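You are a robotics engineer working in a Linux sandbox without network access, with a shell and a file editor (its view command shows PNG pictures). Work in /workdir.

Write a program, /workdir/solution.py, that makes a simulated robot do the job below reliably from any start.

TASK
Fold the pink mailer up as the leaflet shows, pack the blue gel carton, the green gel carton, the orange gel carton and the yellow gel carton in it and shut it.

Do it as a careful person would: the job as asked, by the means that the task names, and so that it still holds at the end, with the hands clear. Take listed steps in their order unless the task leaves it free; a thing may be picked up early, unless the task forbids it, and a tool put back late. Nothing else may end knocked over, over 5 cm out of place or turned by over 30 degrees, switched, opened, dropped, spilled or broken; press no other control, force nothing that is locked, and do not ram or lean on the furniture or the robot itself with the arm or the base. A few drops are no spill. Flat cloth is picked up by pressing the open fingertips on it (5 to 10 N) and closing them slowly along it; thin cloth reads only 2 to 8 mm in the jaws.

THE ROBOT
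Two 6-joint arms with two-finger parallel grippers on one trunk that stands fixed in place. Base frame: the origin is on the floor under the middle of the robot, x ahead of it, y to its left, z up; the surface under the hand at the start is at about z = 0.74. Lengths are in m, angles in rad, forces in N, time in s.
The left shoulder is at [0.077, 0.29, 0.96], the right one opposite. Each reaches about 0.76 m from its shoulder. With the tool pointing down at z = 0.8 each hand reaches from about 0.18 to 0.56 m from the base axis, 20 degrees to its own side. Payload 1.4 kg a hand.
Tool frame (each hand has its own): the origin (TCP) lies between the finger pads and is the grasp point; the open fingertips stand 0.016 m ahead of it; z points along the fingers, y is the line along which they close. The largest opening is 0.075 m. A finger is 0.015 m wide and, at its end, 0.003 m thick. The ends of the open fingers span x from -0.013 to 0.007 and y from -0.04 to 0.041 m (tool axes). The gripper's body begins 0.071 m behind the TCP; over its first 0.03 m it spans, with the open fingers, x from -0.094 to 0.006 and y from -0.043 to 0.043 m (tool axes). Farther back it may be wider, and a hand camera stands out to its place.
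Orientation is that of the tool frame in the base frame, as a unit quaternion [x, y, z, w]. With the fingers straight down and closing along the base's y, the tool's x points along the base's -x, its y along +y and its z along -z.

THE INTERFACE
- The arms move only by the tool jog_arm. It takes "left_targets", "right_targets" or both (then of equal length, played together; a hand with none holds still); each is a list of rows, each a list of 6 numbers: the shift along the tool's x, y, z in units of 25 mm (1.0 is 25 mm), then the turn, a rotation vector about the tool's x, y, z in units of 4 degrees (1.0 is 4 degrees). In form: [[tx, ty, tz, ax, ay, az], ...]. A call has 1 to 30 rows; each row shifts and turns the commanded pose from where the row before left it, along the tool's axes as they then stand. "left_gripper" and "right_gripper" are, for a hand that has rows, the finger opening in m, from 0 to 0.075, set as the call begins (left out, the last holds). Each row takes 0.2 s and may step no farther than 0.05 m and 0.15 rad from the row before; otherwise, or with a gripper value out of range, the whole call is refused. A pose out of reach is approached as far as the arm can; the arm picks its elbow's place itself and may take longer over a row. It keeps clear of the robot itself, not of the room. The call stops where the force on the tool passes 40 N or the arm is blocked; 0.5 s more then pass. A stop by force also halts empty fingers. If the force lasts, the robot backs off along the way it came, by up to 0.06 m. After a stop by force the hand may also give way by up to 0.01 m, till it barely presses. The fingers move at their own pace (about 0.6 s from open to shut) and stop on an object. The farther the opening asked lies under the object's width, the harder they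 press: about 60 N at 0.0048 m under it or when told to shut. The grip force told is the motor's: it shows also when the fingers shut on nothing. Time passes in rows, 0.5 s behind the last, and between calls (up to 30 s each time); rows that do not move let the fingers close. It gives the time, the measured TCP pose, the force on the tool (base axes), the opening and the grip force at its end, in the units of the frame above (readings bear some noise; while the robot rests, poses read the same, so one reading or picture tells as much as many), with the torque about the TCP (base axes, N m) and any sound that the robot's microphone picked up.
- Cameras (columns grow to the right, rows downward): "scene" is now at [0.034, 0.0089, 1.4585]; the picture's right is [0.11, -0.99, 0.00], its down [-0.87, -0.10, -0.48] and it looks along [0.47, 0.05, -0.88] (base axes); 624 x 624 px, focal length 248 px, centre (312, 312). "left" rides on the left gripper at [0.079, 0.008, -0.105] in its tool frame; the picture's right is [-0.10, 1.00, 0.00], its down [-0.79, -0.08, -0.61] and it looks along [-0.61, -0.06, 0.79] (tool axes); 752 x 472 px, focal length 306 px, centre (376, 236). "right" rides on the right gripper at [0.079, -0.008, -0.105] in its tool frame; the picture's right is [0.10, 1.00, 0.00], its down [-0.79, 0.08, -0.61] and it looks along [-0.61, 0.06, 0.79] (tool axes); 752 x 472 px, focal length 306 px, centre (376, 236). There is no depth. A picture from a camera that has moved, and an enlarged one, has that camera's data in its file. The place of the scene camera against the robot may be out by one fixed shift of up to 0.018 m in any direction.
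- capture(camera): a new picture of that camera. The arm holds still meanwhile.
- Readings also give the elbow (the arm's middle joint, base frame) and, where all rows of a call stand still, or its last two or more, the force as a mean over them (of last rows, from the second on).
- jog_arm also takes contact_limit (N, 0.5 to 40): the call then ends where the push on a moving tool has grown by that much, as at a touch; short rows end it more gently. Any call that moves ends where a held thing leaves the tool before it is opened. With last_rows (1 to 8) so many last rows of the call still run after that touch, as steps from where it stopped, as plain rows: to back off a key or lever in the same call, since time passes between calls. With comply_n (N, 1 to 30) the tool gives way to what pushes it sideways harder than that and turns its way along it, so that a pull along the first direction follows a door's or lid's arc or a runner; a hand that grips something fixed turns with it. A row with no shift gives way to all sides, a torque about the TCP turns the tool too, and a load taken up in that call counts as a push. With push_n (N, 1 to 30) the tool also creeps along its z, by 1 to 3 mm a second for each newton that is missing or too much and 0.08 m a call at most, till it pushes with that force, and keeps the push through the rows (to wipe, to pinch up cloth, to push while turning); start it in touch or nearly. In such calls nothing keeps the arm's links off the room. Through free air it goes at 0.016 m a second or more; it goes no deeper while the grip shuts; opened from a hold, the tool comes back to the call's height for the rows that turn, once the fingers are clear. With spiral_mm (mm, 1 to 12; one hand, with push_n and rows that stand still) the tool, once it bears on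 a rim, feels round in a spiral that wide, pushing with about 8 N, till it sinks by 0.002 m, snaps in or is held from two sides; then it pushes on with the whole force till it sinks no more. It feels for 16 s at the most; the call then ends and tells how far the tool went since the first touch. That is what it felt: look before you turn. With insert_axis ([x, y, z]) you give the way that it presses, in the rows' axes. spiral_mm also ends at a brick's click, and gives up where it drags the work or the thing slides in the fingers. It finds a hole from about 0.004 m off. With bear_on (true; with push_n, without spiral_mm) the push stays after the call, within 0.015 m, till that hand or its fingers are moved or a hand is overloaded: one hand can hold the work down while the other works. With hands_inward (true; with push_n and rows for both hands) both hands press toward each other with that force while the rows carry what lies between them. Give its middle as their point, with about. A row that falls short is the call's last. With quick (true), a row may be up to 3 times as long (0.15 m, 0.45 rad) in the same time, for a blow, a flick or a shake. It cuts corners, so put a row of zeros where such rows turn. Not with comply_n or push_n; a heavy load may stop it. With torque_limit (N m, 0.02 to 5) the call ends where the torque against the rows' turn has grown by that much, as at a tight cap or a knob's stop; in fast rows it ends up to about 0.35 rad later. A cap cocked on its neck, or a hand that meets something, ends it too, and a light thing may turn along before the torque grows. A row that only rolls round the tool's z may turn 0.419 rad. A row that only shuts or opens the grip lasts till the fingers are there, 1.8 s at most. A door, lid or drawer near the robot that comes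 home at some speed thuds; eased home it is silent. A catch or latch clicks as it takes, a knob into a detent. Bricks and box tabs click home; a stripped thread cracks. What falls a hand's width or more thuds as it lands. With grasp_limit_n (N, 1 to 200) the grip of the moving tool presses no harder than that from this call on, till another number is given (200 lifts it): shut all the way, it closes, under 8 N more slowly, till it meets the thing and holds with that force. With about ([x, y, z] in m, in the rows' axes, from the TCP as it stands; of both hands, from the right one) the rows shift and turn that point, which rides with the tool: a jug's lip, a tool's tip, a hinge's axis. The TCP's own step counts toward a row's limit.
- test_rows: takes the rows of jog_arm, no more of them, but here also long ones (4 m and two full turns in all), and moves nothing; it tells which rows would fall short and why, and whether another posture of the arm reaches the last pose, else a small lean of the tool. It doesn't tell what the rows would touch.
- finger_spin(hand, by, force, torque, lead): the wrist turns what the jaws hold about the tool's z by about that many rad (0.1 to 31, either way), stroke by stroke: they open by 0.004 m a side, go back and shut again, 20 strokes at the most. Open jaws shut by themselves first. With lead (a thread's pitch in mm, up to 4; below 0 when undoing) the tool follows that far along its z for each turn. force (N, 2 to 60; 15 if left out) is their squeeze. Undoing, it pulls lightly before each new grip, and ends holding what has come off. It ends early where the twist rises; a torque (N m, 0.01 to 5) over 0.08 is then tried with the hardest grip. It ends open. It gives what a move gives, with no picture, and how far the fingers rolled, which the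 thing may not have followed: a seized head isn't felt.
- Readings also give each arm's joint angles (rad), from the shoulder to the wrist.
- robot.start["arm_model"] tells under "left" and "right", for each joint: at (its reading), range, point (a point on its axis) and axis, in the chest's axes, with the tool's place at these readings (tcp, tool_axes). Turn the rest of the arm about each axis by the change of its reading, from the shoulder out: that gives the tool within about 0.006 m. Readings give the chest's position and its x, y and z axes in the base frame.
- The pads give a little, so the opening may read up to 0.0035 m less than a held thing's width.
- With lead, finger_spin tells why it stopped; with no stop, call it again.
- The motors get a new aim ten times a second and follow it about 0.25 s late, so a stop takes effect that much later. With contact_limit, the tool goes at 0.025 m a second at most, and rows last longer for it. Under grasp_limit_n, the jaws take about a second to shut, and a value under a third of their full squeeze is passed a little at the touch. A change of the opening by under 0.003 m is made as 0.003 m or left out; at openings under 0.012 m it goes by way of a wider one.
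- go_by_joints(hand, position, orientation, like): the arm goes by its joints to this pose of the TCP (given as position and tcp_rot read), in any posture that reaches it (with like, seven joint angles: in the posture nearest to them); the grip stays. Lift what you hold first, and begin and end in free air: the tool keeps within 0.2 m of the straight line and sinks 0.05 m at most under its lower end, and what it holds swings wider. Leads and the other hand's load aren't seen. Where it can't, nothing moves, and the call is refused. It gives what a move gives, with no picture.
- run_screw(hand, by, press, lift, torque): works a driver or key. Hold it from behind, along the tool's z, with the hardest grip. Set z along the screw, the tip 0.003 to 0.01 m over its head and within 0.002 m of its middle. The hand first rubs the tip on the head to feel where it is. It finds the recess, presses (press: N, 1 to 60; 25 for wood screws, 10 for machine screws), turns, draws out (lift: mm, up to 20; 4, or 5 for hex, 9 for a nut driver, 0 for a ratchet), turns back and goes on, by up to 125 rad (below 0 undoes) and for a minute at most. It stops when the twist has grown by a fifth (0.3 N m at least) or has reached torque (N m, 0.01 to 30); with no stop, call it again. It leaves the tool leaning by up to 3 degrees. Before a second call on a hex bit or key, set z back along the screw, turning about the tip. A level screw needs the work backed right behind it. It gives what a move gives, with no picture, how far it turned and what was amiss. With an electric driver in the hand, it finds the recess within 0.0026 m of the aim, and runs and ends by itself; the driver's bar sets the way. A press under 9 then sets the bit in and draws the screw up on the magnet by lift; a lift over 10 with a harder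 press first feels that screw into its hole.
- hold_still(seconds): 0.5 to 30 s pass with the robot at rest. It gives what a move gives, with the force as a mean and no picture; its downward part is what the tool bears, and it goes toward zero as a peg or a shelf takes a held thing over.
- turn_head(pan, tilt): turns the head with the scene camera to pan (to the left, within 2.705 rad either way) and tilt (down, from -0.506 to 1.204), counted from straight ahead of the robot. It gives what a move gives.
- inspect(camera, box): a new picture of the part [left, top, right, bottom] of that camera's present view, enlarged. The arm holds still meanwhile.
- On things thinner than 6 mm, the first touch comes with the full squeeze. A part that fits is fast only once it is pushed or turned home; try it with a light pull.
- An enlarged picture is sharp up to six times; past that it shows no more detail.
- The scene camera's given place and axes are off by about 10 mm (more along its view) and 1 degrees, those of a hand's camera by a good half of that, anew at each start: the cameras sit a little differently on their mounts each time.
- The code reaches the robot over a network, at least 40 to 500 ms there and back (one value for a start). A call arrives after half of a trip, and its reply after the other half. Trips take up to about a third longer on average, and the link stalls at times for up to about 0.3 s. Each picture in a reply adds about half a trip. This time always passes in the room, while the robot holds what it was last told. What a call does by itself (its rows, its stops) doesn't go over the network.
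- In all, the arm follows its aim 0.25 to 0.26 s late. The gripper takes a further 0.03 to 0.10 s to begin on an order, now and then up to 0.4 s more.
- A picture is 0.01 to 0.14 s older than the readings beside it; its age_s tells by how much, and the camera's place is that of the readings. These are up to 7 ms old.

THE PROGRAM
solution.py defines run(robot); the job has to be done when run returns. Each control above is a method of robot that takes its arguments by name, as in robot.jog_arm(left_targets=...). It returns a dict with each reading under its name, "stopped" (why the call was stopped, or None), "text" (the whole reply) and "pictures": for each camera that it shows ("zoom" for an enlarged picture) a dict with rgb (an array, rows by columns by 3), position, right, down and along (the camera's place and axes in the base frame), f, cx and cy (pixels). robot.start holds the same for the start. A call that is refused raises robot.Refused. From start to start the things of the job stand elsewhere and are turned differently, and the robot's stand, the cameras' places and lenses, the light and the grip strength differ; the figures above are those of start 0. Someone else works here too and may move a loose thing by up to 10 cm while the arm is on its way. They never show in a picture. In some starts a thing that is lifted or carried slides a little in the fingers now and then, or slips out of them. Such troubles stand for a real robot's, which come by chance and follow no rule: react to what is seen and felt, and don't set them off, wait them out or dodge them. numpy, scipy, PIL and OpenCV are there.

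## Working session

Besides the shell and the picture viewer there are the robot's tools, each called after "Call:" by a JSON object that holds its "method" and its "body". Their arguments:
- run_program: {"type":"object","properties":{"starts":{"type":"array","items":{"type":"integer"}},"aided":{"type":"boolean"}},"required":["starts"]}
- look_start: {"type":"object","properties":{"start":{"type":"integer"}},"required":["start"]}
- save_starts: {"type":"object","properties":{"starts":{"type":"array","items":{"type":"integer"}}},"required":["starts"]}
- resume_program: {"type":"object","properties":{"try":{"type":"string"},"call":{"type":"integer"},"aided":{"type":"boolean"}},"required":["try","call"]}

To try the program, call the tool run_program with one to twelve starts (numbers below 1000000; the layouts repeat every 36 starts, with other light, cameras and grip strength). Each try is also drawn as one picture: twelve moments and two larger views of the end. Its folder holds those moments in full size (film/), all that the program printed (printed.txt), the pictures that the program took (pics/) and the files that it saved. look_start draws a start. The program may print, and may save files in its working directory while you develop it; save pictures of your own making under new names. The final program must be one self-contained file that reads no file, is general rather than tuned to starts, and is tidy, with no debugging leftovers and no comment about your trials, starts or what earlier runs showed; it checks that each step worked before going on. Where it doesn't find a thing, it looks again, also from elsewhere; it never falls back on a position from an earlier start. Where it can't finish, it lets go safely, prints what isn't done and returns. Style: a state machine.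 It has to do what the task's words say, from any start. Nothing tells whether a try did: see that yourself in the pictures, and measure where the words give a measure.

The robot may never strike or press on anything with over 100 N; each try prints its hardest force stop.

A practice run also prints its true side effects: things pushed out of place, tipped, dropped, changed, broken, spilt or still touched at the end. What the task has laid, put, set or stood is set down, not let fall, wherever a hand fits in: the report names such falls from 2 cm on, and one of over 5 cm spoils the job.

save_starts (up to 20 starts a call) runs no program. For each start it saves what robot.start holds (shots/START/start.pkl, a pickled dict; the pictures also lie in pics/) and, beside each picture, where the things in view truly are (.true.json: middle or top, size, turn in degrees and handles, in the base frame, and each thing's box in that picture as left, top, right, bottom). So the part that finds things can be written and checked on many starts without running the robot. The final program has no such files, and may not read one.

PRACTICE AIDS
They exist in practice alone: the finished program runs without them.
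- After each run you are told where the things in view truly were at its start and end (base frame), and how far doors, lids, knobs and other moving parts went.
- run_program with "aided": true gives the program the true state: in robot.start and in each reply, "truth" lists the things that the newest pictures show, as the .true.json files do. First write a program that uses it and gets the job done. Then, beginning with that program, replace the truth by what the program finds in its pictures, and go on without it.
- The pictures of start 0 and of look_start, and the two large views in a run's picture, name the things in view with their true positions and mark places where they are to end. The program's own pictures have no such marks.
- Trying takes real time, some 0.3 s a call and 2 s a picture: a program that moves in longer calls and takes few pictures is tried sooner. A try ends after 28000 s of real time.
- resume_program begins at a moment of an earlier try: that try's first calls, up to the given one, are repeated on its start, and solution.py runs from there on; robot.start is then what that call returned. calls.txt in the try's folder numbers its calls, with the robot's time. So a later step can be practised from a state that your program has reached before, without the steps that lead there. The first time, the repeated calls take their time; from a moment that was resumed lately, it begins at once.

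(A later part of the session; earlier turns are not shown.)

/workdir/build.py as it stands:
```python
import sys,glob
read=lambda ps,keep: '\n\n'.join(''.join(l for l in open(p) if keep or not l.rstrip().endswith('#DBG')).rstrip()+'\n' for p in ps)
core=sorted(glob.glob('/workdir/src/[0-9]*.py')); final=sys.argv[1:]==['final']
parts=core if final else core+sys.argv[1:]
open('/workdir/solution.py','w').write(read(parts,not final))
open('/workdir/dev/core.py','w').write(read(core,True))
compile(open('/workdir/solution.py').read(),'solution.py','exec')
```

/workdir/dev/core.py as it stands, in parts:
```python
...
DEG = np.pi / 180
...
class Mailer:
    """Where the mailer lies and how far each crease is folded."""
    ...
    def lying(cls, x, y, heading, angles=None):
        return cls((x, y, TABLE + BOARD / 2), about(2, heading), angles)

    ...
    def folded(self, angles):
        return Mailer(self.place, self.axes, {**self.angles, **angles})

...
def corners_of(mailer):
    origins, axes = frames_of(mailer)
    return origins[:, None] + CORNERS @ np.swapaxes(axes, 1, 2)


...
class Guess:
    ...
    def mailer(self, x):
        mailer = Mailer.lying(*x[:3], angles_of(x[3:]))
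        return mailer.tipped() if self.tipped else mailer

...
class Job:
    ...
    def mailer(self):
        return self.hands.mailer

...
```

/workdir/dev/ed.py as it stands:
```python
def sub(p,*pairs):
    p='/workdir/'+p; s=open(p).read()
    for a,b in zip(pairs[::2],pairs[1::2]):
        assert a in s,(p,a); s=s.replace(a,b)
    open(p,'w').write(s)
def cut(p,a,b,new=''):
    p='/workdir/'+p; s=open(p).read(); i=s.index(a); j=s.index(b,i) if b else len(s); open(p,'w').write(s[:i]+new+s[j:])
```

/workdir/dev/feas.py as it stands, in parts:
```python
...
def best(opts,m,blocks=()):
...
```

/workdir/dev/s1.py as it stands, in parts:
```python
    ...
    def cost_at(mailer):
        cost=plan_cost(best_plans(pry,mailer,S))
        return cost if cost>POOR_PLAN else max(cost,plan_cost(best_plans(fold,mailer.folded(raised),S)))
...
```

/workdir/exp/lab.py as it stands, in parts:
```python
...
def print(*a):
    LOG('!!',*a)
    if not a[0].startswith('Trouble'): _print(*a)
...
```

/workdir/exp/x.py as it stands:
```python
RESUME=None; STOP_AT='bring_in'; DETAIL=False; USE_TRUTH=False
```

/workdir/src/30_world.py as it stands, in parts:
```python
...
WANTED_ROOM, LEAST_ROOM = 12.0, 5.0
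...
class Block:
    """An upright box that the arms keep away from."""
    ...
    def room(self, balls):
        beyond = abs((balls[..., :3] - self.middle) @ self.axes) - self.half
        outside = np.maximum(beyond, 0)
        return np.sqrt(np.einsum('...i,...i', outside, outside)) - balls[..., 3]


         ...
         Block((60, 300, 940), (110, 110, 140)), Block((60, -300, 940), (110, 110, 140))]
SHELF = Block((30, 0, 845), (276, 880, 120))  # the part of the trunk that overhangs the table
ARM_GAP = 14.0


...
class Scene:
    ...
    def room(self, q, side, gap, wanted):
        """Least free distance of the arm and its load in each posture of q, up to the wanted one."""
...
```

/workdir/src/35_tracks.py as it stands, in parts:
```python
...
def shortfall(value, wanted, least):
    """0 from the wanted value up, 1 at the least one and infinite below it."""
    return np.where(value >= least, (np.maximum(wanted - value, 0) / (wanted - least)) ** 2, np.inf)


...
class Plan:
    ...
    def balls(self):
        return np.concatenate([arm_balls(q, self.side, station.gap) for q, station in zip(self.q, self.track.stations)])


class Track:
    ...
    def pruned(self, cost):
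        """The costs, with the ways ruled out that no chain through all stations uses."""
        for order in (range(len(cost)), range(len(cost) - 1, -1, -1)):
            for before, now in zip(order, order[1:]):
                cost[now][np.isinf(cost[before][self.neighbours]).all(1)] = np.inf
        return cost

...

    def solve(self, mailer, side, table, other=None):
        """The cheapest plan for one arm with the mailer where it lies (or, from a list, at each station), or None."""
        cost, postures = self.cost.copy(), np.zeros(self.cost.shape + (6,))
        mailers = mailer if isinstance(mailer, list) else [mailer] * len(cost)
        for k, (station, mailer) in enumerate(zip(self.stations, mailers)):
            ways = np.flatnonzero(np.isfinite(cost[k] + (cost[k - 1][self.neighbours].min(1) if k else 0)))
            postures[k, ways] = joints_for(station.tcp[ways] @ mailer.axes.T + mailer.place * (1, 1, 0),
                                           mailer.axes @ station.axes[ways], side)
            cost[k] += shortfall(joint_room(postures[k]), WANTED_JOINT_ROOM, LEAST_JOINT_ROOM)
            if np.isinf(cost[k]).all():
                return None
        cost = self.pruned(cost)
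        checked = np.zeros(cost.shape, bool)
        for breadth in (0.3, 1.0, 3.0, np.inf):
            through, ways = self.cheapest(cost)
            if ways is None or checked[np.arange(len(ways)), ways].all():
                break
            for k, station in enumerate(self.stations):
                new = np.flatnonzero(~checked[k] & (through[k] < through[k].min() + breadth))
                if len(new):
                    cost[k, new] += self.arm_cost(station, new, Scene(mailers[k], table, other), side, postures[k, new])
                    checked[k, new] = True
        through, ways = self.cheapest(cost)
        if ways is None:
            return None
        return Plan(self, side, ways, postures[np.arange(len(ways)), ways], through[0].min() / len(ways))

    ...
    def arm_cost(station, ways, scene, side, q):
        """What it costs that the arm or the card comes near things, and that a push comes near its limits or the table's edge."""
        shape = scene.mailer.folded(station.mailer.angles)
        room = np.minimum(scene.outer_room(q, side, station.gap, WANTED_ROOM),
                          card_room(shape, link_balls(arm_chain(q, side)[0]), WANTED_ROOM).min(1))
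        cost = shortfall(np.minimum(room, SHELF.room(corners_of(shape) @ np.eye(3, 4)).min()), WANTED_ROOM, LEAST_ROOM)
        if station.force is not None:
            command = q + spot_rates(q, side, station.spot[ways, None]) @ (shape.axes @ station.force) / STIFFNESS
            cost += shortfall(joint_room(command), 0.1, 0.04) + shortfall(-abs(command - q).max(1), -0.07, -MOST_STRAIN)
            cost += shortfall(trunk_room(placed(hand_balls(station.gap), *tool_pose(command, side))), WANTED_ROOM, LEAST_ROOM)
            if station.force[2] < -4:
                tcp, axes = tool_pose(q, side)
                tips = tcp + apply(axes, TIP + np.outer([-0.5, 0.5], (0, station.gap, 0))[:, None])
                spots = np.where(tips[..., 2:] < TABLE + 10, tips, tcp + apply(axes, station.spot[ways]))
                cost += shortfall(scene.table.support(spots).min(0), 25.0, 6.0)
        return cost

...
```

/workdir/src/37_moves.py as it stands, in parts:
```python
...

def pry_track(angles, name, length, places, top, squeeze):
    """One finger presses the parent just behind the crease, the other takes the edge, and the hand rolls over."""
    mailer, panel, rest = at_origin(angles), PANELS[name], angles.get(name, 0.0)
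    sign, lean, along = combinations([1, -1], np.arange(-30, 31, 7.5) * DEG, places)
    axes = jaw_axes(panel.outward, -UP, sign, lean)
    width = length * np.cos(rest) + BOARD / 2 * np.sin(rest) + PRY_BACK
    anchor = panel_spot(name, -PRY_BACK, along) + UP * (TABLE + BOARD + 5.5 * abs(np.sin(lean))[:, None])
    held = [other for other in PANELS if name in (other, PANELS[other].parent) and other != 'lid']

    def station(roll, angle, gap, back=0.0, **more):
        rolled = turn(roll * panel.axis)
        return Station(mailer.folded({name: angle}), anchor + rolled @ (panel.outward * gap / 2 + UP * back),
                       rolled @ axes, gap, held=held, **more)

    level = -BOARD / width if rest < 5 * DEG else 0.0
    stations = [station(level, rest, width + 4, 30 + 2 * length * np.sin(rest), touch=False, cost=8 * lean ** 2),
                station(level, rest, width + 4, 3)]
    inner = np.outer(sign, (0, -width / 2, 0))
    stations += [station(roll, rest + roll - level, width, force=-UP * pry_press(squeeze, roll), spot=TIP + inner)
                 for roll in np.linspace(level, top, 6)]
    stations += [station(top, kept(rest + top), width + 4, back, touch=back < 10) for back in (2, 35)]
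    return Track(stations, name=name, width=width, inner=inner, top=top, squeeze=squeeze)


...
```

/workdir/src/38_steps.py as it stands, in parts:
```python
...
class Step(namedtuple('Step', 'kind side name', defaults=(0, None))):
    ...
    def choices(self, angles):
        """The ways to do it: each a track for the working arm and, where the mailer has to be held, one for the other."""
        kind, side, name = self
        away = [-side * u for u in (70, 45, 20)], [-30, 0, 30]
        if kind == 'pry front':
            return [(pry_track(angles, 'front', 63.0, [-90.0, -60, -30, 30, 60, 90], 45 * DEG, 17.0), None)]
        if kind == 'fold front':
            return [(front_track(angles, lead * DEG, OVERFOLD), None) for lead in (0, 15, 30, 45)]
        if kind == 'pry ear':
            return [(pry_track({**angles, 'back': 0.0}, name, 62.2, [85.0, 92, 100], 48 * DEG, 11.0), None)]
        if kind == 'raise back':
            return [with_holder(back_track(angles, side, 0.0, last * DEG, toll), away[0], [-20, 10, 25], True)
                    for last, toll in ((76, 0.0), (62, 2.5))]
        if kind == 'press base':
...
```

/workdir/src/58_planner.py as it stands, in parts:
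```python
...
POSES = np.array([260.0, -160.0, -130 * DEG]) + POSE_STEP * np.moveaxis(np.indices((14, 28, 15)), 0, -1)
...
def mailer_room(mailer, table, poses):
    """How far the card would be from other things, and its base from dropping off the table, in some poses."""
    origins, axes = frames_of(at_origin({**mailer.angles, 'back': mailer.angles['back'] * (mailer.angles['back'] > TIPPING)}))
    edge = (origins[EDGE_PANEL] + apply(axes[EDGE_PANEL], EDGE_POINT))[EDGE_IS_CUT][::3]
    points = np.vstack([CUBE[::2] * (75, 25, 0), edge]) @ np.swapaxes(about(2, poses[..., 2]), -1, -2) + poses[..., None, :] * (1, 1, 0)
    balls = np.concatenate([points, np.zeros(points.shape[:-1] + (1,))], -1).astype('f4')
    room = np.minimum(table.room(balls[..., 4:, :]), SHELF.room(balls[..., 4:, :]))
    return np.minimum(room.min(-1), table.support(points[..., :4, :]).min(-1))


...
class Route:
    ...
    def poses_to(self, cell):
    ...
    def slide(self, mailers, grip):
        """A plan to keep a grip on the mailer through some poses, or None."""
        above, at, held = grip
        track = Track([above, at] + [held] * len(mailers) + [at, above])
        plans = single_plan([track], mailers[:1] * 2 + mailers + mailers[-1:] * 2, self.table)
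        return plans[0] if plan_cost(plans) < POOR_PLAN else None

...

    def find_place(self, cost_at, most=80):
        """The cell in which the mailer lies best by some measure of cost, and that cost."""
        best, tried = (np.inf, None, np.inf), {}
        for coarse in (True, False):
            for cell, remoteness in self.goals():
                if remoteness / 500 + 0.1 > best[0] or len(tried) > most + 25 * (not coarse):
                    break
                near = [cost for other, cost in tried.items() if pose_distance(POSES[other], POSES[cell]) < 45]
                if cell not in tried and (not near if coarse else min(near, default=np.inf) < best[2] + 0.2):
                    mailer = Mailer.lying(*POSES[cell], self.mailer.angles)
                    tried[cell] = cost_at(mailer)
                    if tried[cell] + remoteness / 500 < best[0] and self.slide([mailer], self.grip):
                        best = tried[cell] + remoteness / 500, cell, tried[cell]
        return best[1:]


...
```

```bash
cd /workdir && export OMP_NUM_THREADS=1 && cat > /tmp/e.py <<'EOF'
import sys; sys.path.insert(0,'/workdir/dev')
from ed import *
sub('src/30_world.py',"return np.sqrt(np.einsum('...i,...i', outside, outside)) - balls[..., 3]","return np.sqrt(np.einsum('...i,...i', outside, outside)) - balls[..., 3]",
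'''SHELF = Block((30, 0, 845), (276, 880, 120))  # the part of the trunk that overhangs the table
''','''SHELF = Block((30, 0, 845), (276, 880, 120))  # the part of the trunk that overhangs the table
SHELF_BRUSHED = Block((30, 0, 850), (252, 880, 110))  # what is left of it if a flap may brush along it
''')
sub('src/35_tracks.py','''        cost = self.pruned(cost)
        checked =''','''        for k, station in enumerate(self.stations) if mailers is not given else ():
            corners = corners_of(given.folded(station.mailer.angles)) @ np.eye(3, 4)
            cost[k] += shortfall(SHELF.room(corners).min(), WANTED_ROOM, LEAST_ROOM)
        cost = self.pruned(cost)
        checked =''','def solve(self, mailer, side, table, other=None):','def solve(self, given, side, table, other=None):',
'mailers = mailer if isinstance(mailer, list) else [mailer] * len(cost)','mailers = given if isinstance(given, list) else [given] * len(cost)',
'cost = shortfall(np.minimum(room, SHELF.room(corners_of(shape) @ np.eye(3, 4)).min()), WANTED_ROOM, LEAST_ROOM)','cost = shortfall(room, WANTED_ROOM, LEAST_ROOM)',
'that the arm or the card comes near things','that the arm comes near things')
sub('src/58_planner.py','SHELF.room(balls[..., 4:, :])','SHELF_BRUSHED.room(balls[..., 4:, :])')
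sub('src/38_steps.py','''            return [(pry_track(angles, 'front', 63.0, [-90.0, -60, -30, 30, 60, 90], 45 * DEG, 17.0), None)]''',
'''            return [(pry_track(angles, 'front', 63.0, [-90.0, -60, -30, 30, 60, 90], top * DEG, 17.0, toll), None)
                    for top, toll in ((45, 0.0), (37, 2.0))]''')
sub('src/37_moves.py','def pry_track(angles, name, length, places, top, squeeze):','def pry_track(angles, name, length, places, top, squeeze, toll=0.0):','cost=8 * lean ** 2),','cost=8 * lean ** 2 + toll),')
EOF
python3 /tmp/e.py; python3 build.py exp/lab.py exp/x.py && (timeout 560 python3 dev/s1.py "[6,33]" > /tmp/p0.txt 2>&1 & timeout 560 python3 dev/s1.py "[30,22,12]" > /tmp/p1.txt 2>&1; wait; cat /tmp/p0.txt /tmp/p1.txt | sort -n)
```

```text
6 (327,188,18) ~(258,275,36) ~(280,262,42) ~(256,200,53) ~(365,199,78) pF[0.5] fF >(320,180,20) pEl rBl fBl pSr >(400,60,0) pSl Er El Er El Lr Cr R1r Ll Cl R2l T Wr Wl cpu 75
12 (345,80,30) ~(358,138,40) pF fF >(340,140,20) pEl >(320,80,20) rBl fBl pSr >(380,60,0) pSl Er El Er El Lr Cr R1r Ll Cl R2l T Wr Wl cpu 74
22 (342,109,23) ~(354,139,20) ~(360,140,20) pF fF pEl >(300,100,10) rBl >(380,60,0) fBr pSl >(400,80,0) pSr Er El El Er Lr Cr R1r Ll Cl R2l T Wr Wl cpu 111
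30 (280,216,44) ~(328,200,55) ~(318,161,62) ~(417,184,85) pF[0.4] fF >(300,204,4) pEr rBr fBl >(295,67,5) >(306,63,2) NODRAG to [320.  40. -10.] cpu 63
33 (326,178,17) ~(269,267,35) ~(319,194,43) ~(271,138,58) ~(378,196,86) pF[0.5] fF >(320,180,20) pEl >(300,160,10) rBl >(340,100,-10) fBl pSl >(340,160,0) pSr Er El Er El Lr Cr >(400,100,-10) R1r >(380,80,0) Ll Cl R2l T Wr Wl cpu 76
```

```bash
cd /workdir && export OMP_NUM_THREADS=1 && cat > /tmp/e.py <<'EOF'
import sys; sys.path.insert(0,'/workdir/dev')
from ed import *
sub('src/58_planner.py','''< best[0] and self.slide([mailer], self.grip):''','''< best[0] and self.passable(cell):''',
'''    def find_place(self''','''    def passable(self, cell):
        """Whether some hand can grip the mailer all the way to a cell; a flat one has only to be in reach at the end."""
        mailers = self.poses_to(cell)[:0:-1]
        return all(self.slide([mailer], self.grip) for mailer in (mailers if self.pinches else mailers[:1]))

    def find_place(self''',
'''                    mailer = Mailer.lying(*POSES[cell], self.mailer.angles)
                    tried[cell] = cost_at(mailer)
''','''                    tried[cell] = cost_at(Mailer.lying(*POSES[cell], self.mailer.angles))
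''')
EOF
python3 /tmp/e.py; python3 build.py exp/lab.py exp/x.py && (timeout 560 python3 dev/s1.py "[30]" > /tmp/p0.txt 2>&1 & timeout 560 python3 dev/s1.py "[6]" > /tmp/p1.txt 2>&1; wait; cat /tmp/p0.txt /tmp/p1.txt | sort -n)
```

```text
6 (327,188,18) ~(258,275,36) ~(280,262,42) ~(256,200,53) ~(365,199,78) pF[0.5] fF >(320,180,20) pEl rBl fBl pSr >(400,60,0) pSl Er El Er El Lr Cr R1r Ll Cl R2l T Wr Wl cpu 72
30 (280,216,44) ~(328,200,55) ~(318,161,62) ~(417,184,85) pF[0.4] fF >(340,200,-10) pEr rBr fBr pSl >(340,220,0) pSr Er Er El >(340,100,-20) El >(420,200,-30) Lr Cr >(420,120,-10) R1r Ll Cl R2l T Wr >(400,100,0) Wl cpu 87
```

```bash
cd /workdir && cat exp/x.py && wc -l src/*.py exp/*.py && free -m
```

```text
RESUME=None; STOP_AT='bring_in'; DETAIL=False; USE_TRUTH=False
    71 src/00_head.py
    68 src/10_kin.py
   112 src/20_card.py
   207 src/30_world.py
   157 src/35_tracks.py
   504 src/37_moves.py
   103 src/38_steps.py
   192 src/40_motion.py
   103 src/50_sight.py
   160 src/52_find_card.py
   102 src/53_follow.py
   180 src/54_find_things.py
   129 src/56_eyes.py
   241 src/58_planner.py
   342 src/60_hands.py
   353 src/70_job.py
    28 exp/a.py
     9 exp/b.py
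    33 exp/c.py
    30 exp/cal1.py
    85 exp/common.py
   132 exp/lab.py
    65 exp/pry.py
    43 exp/pry1.py
     9 exp/pry2.py
    22 exp/t.py
    32 exp/t2.py
    21 exp/t2_head.py
     9 exp/t_head.py
     1 exp/x.py
  3543 total
               total        used        free      shared  buff/cache   available
Mem:            3984         290        3749          13         138        3694
Swap:              0           0           0
```

```bash
cd /workdir && echo "RESUME=None; STOP_AT=None; DETAIL=False; USE_TRUTH=False" > exp/x.py && python3 build.py exp/lab.py exp/x.py && python3 -c "import ast;ast.parse(open('solution.py').read());print('ok')" && cat exp/lab.py && cp -r src /tmp/src_080
```

```text
ok
import pickle,time,traceback
np.set_printoptions(suppress=True,precision=1,linewidth=200)
TRUE_NAMES={'front':'front wall','back':'back wall','tuck':'tuck flap'}
def true_name(n):
    n=TRUE_NAMES.get(n,n).replace('outer','outer wall').replace('inner','inner wall').replace(' top',' wall top').replace(' wing',' lid wing')
    return 'pink mailer '+n
def true_angles(truth):
    T={t['name']:t for t in truth}; ang={n:T[true_name(n)]['now']*DEG for n in PANELS if 'now' in T.get(true_name(n),{})}
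    return ang,T
def short(k): return k.replace('left ','L').replace('right ','R').replace(' ear','E').replace('front','F').replace('back','B').replace('outer','o').replace('inner','i').replace('top','t').replace('wing','w')
def fmt(a): return ' '.join('%s=%.0f'%(short(k),v/DEG) for k,v in a.items())
class Tap:
    def __init__(s,r): s.r=r; s.start=r.start; s.calls=0; s.last=r.start; s.Refused=r.Refused; s.moved=0; s.t=0; s.truth={t['name']:t for t in r.start.get('truth',[])}; s.when={}; s.pics=[]
    def __getattr__(s,k):
        f=getattr(s.r,k)
        def g(**kw):
            s.calls+=1; s.last=f(**kw); s.t=s.last.get('t',s.t)
            if 'left_position' in s.last: s.moved=s.calls
            for t in s.last.get('truth',[]): s.truth[t['name']]=t; s.when[t['name']]=s.calls
            if k in('capture','inspect'): s.pics=s.pics[-5:]+list(s.last['pictures'].values())
            if s.last.get('heard'): LOG('   SOUND',s.last['heard'])
            if s.last.get('stopped'): LOG('   STOP',s.last['stopped'][:200])
            return s.last
        return g
NOTES=[]
def LOG(*a): NOTES.append(' '.join(map(str,a)))
RESUME=None; STOP_AT=None; USE_TRUTH=True
class Lab(Job):
    def __init__(s,robot):
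        robot=Tap(robot); s.meta=[]; s.line=''; s.shown={}; saved=None; s.off=np.zeros(2)
        if RESUME:
            saved=pickle.load(open('/workdir/runs/%s/meta.pkl'%RESUME[0],'rb')); robot.start={**saved['start'],**robot.start,'pictures':saved['start']['pictures']}
        Job.__init__(s,robot); s.hands.note=s.note; s.start={k:v for k,v in robot.start.items()}
        if saved:
            m=[x for x in saved['looks'] if x['call']==RESUME[1]][0]; robot.calls=RESUME[1]
            for arm,(o,mt) in zip(s.body.arms,m['arms']): arm.offsets,arm.mount=o,mt; s.body.anchor(arm,arm.reading)
            s.eyes.camera,s.eyes.wood,s.seated,s.packed,s.off=m['camera'],m['wood'],set(m['seated']),m['packed'],m['off']
            s.tries=Counter({(Step(*k) if isinstance(k,tuple) else k):v for k,v in m['tries']}); s.hands.mailer=Mailer.lying(*m['prior']); s.changing=m['changing']; s.folds=dict(m['before']); s.before=dict(m['before'])
            t=s.table; t.tray=Block(*saved['tray']); t.inside=saved['inside']; t.field=np.repeat(saved['field'],2,0); s.mapped=True
            t.cartons={c:Block(p,CARTON,h) for c,(p,h) in zip(m.get('colours',COLOURS),m['cartons'])}
            def look_round():
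                s.look(); s.find_cartons(); return getattr(s,RESUME[2] if len(RESUME)>2 else m['state'])
            s.look_round=look_round
        for name in('bring_in','fold_walls','fold_sides','fold_lid','pack','close'):
            def wrap(f=getattr(s,name),name=name):
                def g():
                    s.state=name
                    if name==STOP_AT: raise Impasse('stop')
                    return f()
                g.__name__=name; return g
            setattr(s,name,wrap())
        s.state='calibrate'
        if saved:
            for n,a in m['true'].items(): robot.truth.setdefault(true_name(n),dict(name=true_name(n),now=a/DEG))
    def note(s,tag,arm,pic=False):
        r=s.body.reply; tr=(s.robot.capture(camera='scene') if pic and 'truth' in r and DETAIL else r).get('truth',[]); ang,T=true_angles(tr)
        t,R=tool_pose(arm.aim,arm.side); A=about(2,s.mailer.heading); f=lambda v:' '.join('%.0f'%x for x in v@A)
        ch={k:v for k,v in ang.items() if abs(v-s.shown.get(k,0))>1*DEG}; s.shown.update(ch)
        mv=f(np.r_[np.array(T['pink mailer']['centre'][:2])*1000+s.off-s.mailer.place[:2],0])[:-2]+' %.0f'%((T['pink mailer']['yaw']-s.mailer.heading/DEG+180)%360-180) if 'pink mailer' in T else ''
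        LOG(f' {tag:8s}{arm.name[0]} c{s.robot.calls} gap {arm.gap:.1f} lag',f(arm.point()-t-R@TIP),'rot',f(turn_vector(arm.pose[1]@R.T)/DEG),'F',f(np.linalg.lstsq(spot_rates(arm.q,arm.side,TIP)/(STICTION*STIFFNESS)[:,None],(arm.command-arm.reading)/STICTION,rcond=None)[0]),'|',fmt(ch),'| mv',mv,s.tabs(ang) if tag[:4] in('seat','sque') else '')
    def dump(s): open('notes.txt','w').write('\n'.join(NOTES)+'\n')
    def tabs(s,a):
        out=''
        for n in('left ','right '):
            o,t,i=(a.get(n+k,np.nan) for k in('outer','top','inner'))
            if o>1.3: out+=' u%.2f h%.2f'%(108.3-(63*np.sin(o-np.pi/2)+6.8*np.sin(o+t-np.pi/2)+64*np.sin(o+t+i-np.pi/2)),63*np.sin(o)+6.8*np.sin(o+t)+64*np.sin(o+t+i))
        return out
    def note_plan(s,step,plans):
        s.line='%s %s %.1f'%(step,''.join('LR'[p.side<0] for p in plans),plan_cost(plans)); LOG('==',s.line,'t%.0f'%s.robot.t)
        for p in plans:
            t,R=tool_pose(p.q[2],p.side); LOG('   tip',(t+R@TIP-s.mailer.place)@s.mailer.axes,'z',R[:,2]@s.mailer.axes*10,'x',R[:,0]@s.mailer.axes*10)
    def note_check(s,good,bad): LOG('   check',good,bad)
    def note_carton(s,carton,found,colour):
        T=s.robot.truth.get(colour+' gel carton'); d=lambda p,h:'%s %.0f'%(((p-carton.middle)@carton.axes)[:2],((h-carton.heading)/DEG+90)%180-90)
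        LOG('   carton',carton.middle,'hand',found and d(found.middle,found.heading),'true',T and d(np.array(T['centre'])*1000+np.r_[s.off,0],T['yaw']*DEG))
    def note_calibration(s):
        cal=s.calibration; res=[]
        for i,(pv,ax,w) in cal.fits.items():
            (arm,rd,*_),k=cal.shots[i]; cam=arm.camera(arm.true(rd)); m=cal.mailers[k]
            res.append(np.r_[arm.side,pivot_of(*cam)-m.point('base',pv),turn_vector(cam[1]@(m.axes@ax).T)/DEG])
        res=np.array(res); T={t['name']:t for t in s.robot.last.get('truth',[])+s.start.get('truth',[])[:0]}
        tr={t['name']:t for t in s.robot.capture(camera='scene').get('truth',[])} if 'truth' in s.robot.last else {}
        if tr: s.off=s.mailer.place[:2]-np.array(tr['pink mailer']['centre'][:2])*1000
        LOG('CAL',len(cal.fits),'/',len(cal.shots),'off',s.off,[np.sqrt(np.mean(np.square(res[res[:,0]==k,1:]),0)).round(1).tolist() for k in(1,-1)],'camshift',s.eyes.camera[0]-camera_of(s.robot.last['pictures']['scene' if 'scene' in s.robot.last['pictures'] else 'zoom'])[0])
        for a in s.body.arms: LOG('   ',a.offsets/DEG,a.mount[0])
        if tr: LOG('   cartons',[(b.middle[:2]-np.array(tr[c+' gel carton']['centre'][:2])*1000).round().tolist() for c,b in s.table.cartons.items() if c+' gel carton' in tr])
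    def map_table(s):
        Job.map_table(s); s.maps=getattr(s,'maps',0)+1; p=[p for p in s.robot.pics if p['f']<300][-1]
        cv2.imwrite('map%d.png'%s.maps,np.asarray(p['rgb'],'u1')[...,::-1]); m=s.mailer
        pickle.dump(dict(pic={**p,'rgb':'map%d.png'%s.maps},camera=s.eyes.camera,hidden=s.eyes.hidden(),wood=s.eyes.wood['scene'],mailer=(*m.place[:2],m.heading),cartons={c:(b.middle,b.heading) for c,b in s.table.cartons.items()}),open('map%d.pkl'%s.maps,'wb'))
    def follow(s):
        m=s.mailer; t=s.table
        meta=dict(call=s.robot.moved,state=s.state,arms=[(a.offsets,a.mount) for a in s.body.arms],camera=s.eyes.camera,wood=dict(s.eyes.wood),seated=list(s.seated),packed=list(s.packed),off=s.off,
            tries=[(tuple(k) if isinstance(k,tuple) else k,v) for k,v in s.tries.items()],prior=(*m.place[:2],m.heading,dict(m.angles)),changing=dict(s.changing),hidden=s.eyes.hidden(),line=s.line,
            before=getattr(s,'before',dict(m.angles)),cartons=[(b.middle,b.heading) for b in t.cartons.values()],colours=list(t.cartons))
        s.meta.append(meta); s.robot.pics=[]; tipped=False
        if USE_TRUTH:
            wide=s.eyes.wide(); meta['wide']=s.robot.calls; tr=list(s.robot.truth.values()); ang,T=true_angles(tr); m=m.folded({**s.changing,**ang})
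            c=np.array(T['pink mailer']['centre'][:2])*1000+s.off; true=Mailer.lying(*c,T['pink mailer']['yaw']*DEG,m.angles)
            view=s.eyes.close(corners_of(true),30); meta['zoom']=s.robot.calls
            x,_,counts=fit_edges(lambda x:(shifted(true,x),[view]),(3,3,DEG),(5,3,3)); new=shifted(true,x)
            new=new.folded({k:0.0 for k,v in new.angles.items() if abs(v)<1.5*DEG}); extra='fit %s %d/%d'%(x/(1,1,DEG),*counts)
        else:
            if 'truth' in s.start: s.eyes.wide()
            try: new,tipped=Job.follow(s)
            finally:
                meta['files']=[{**p,'rgb':'look%d_%d.png'%(meta['call'],k)} for k,p in enumerate(s.robot.pics)]
                for p,f in zip(s.robot.pics,meta['files']): cv2.imwrite(f['rgb'],np.asarray(p['rgb'],'u1')[...,::-1])
            meta['zoom']=s.robot.calls; ang,T=true_angles(s.robot.truth.values()); extra='d%.2f'%getattr(s,'trust',0)+' TIPPED'*tipped
            if ang:
                fresh={k:v for k,v in ang.items() if s.robot.when.get(true_name(k),0)>s.robot.moved}; e=dict(zip(JOINTS,joints_of(new.angles)-joints_of({**new.angles,**fresh})))
                e={k:v for k,v in e.items() if abs(v)>4.5*DEG}; extra+=' ERR '*bool(e)+fmt(e)
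                if 'pink mailer' in T:
                    d=new.place[:2]-np.array(T['pink mailer']['centre'][:2])*1000-s.off
                    if abs(d).max()>6: extra+=' pos %s'%d.round()
        s.dump()
        meta.update(true=ang,when={n:s.robot.when.get(true_name(n),0) for n in ang},pose=T.get('pink mailer'),result=(*new.place[:2],new.heading,dict(new.angles)))
        ch={k:v for k,v in new.angles.items() if abs(v-meta['before'][k])>2.5*DEG or k in s.changing}; s.before=dict(new.angles); s.shown=dict(new.angles)
        LOG('## c%d'%meta['call'],s.line,'->',fmt(ch),'| (%.0f,%.0f,%.0f)'%(*new.place[:2],pose_of(new)[2]/DEG+90),'moved %.0f'%np.linalg.norm(new.place-s.mailer.place),extra); s.line='(look)'
        return new,tipped
DETAIL=True
_print=print
def print(*a):
    LOG('!!',*a)
    if not a[0].startswith('Trouble'): _print(*a)
def run(robot):
    t0=time.process_time(); lab=Lab(robot)
    try: lab.run()
    except Exception: print(traceback.format_exc()[-900:])
    import resource
    t=lab.table; _print('t %.0f cpu %.0f mem %.0f'%(lab.robot.t,time.process_time()-t0,resource.getrusage(0).ru_maxrss/1e3)); lab.dump()
    pickle.dump(dict(start=lab.start,looks=lab.meta,tray=t.tray and (t.tray.middle,2*t.tray.half,t.tray.heading),inside=t.inside,field=t.field[::2]),open('meta.pkl','wb'))
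```

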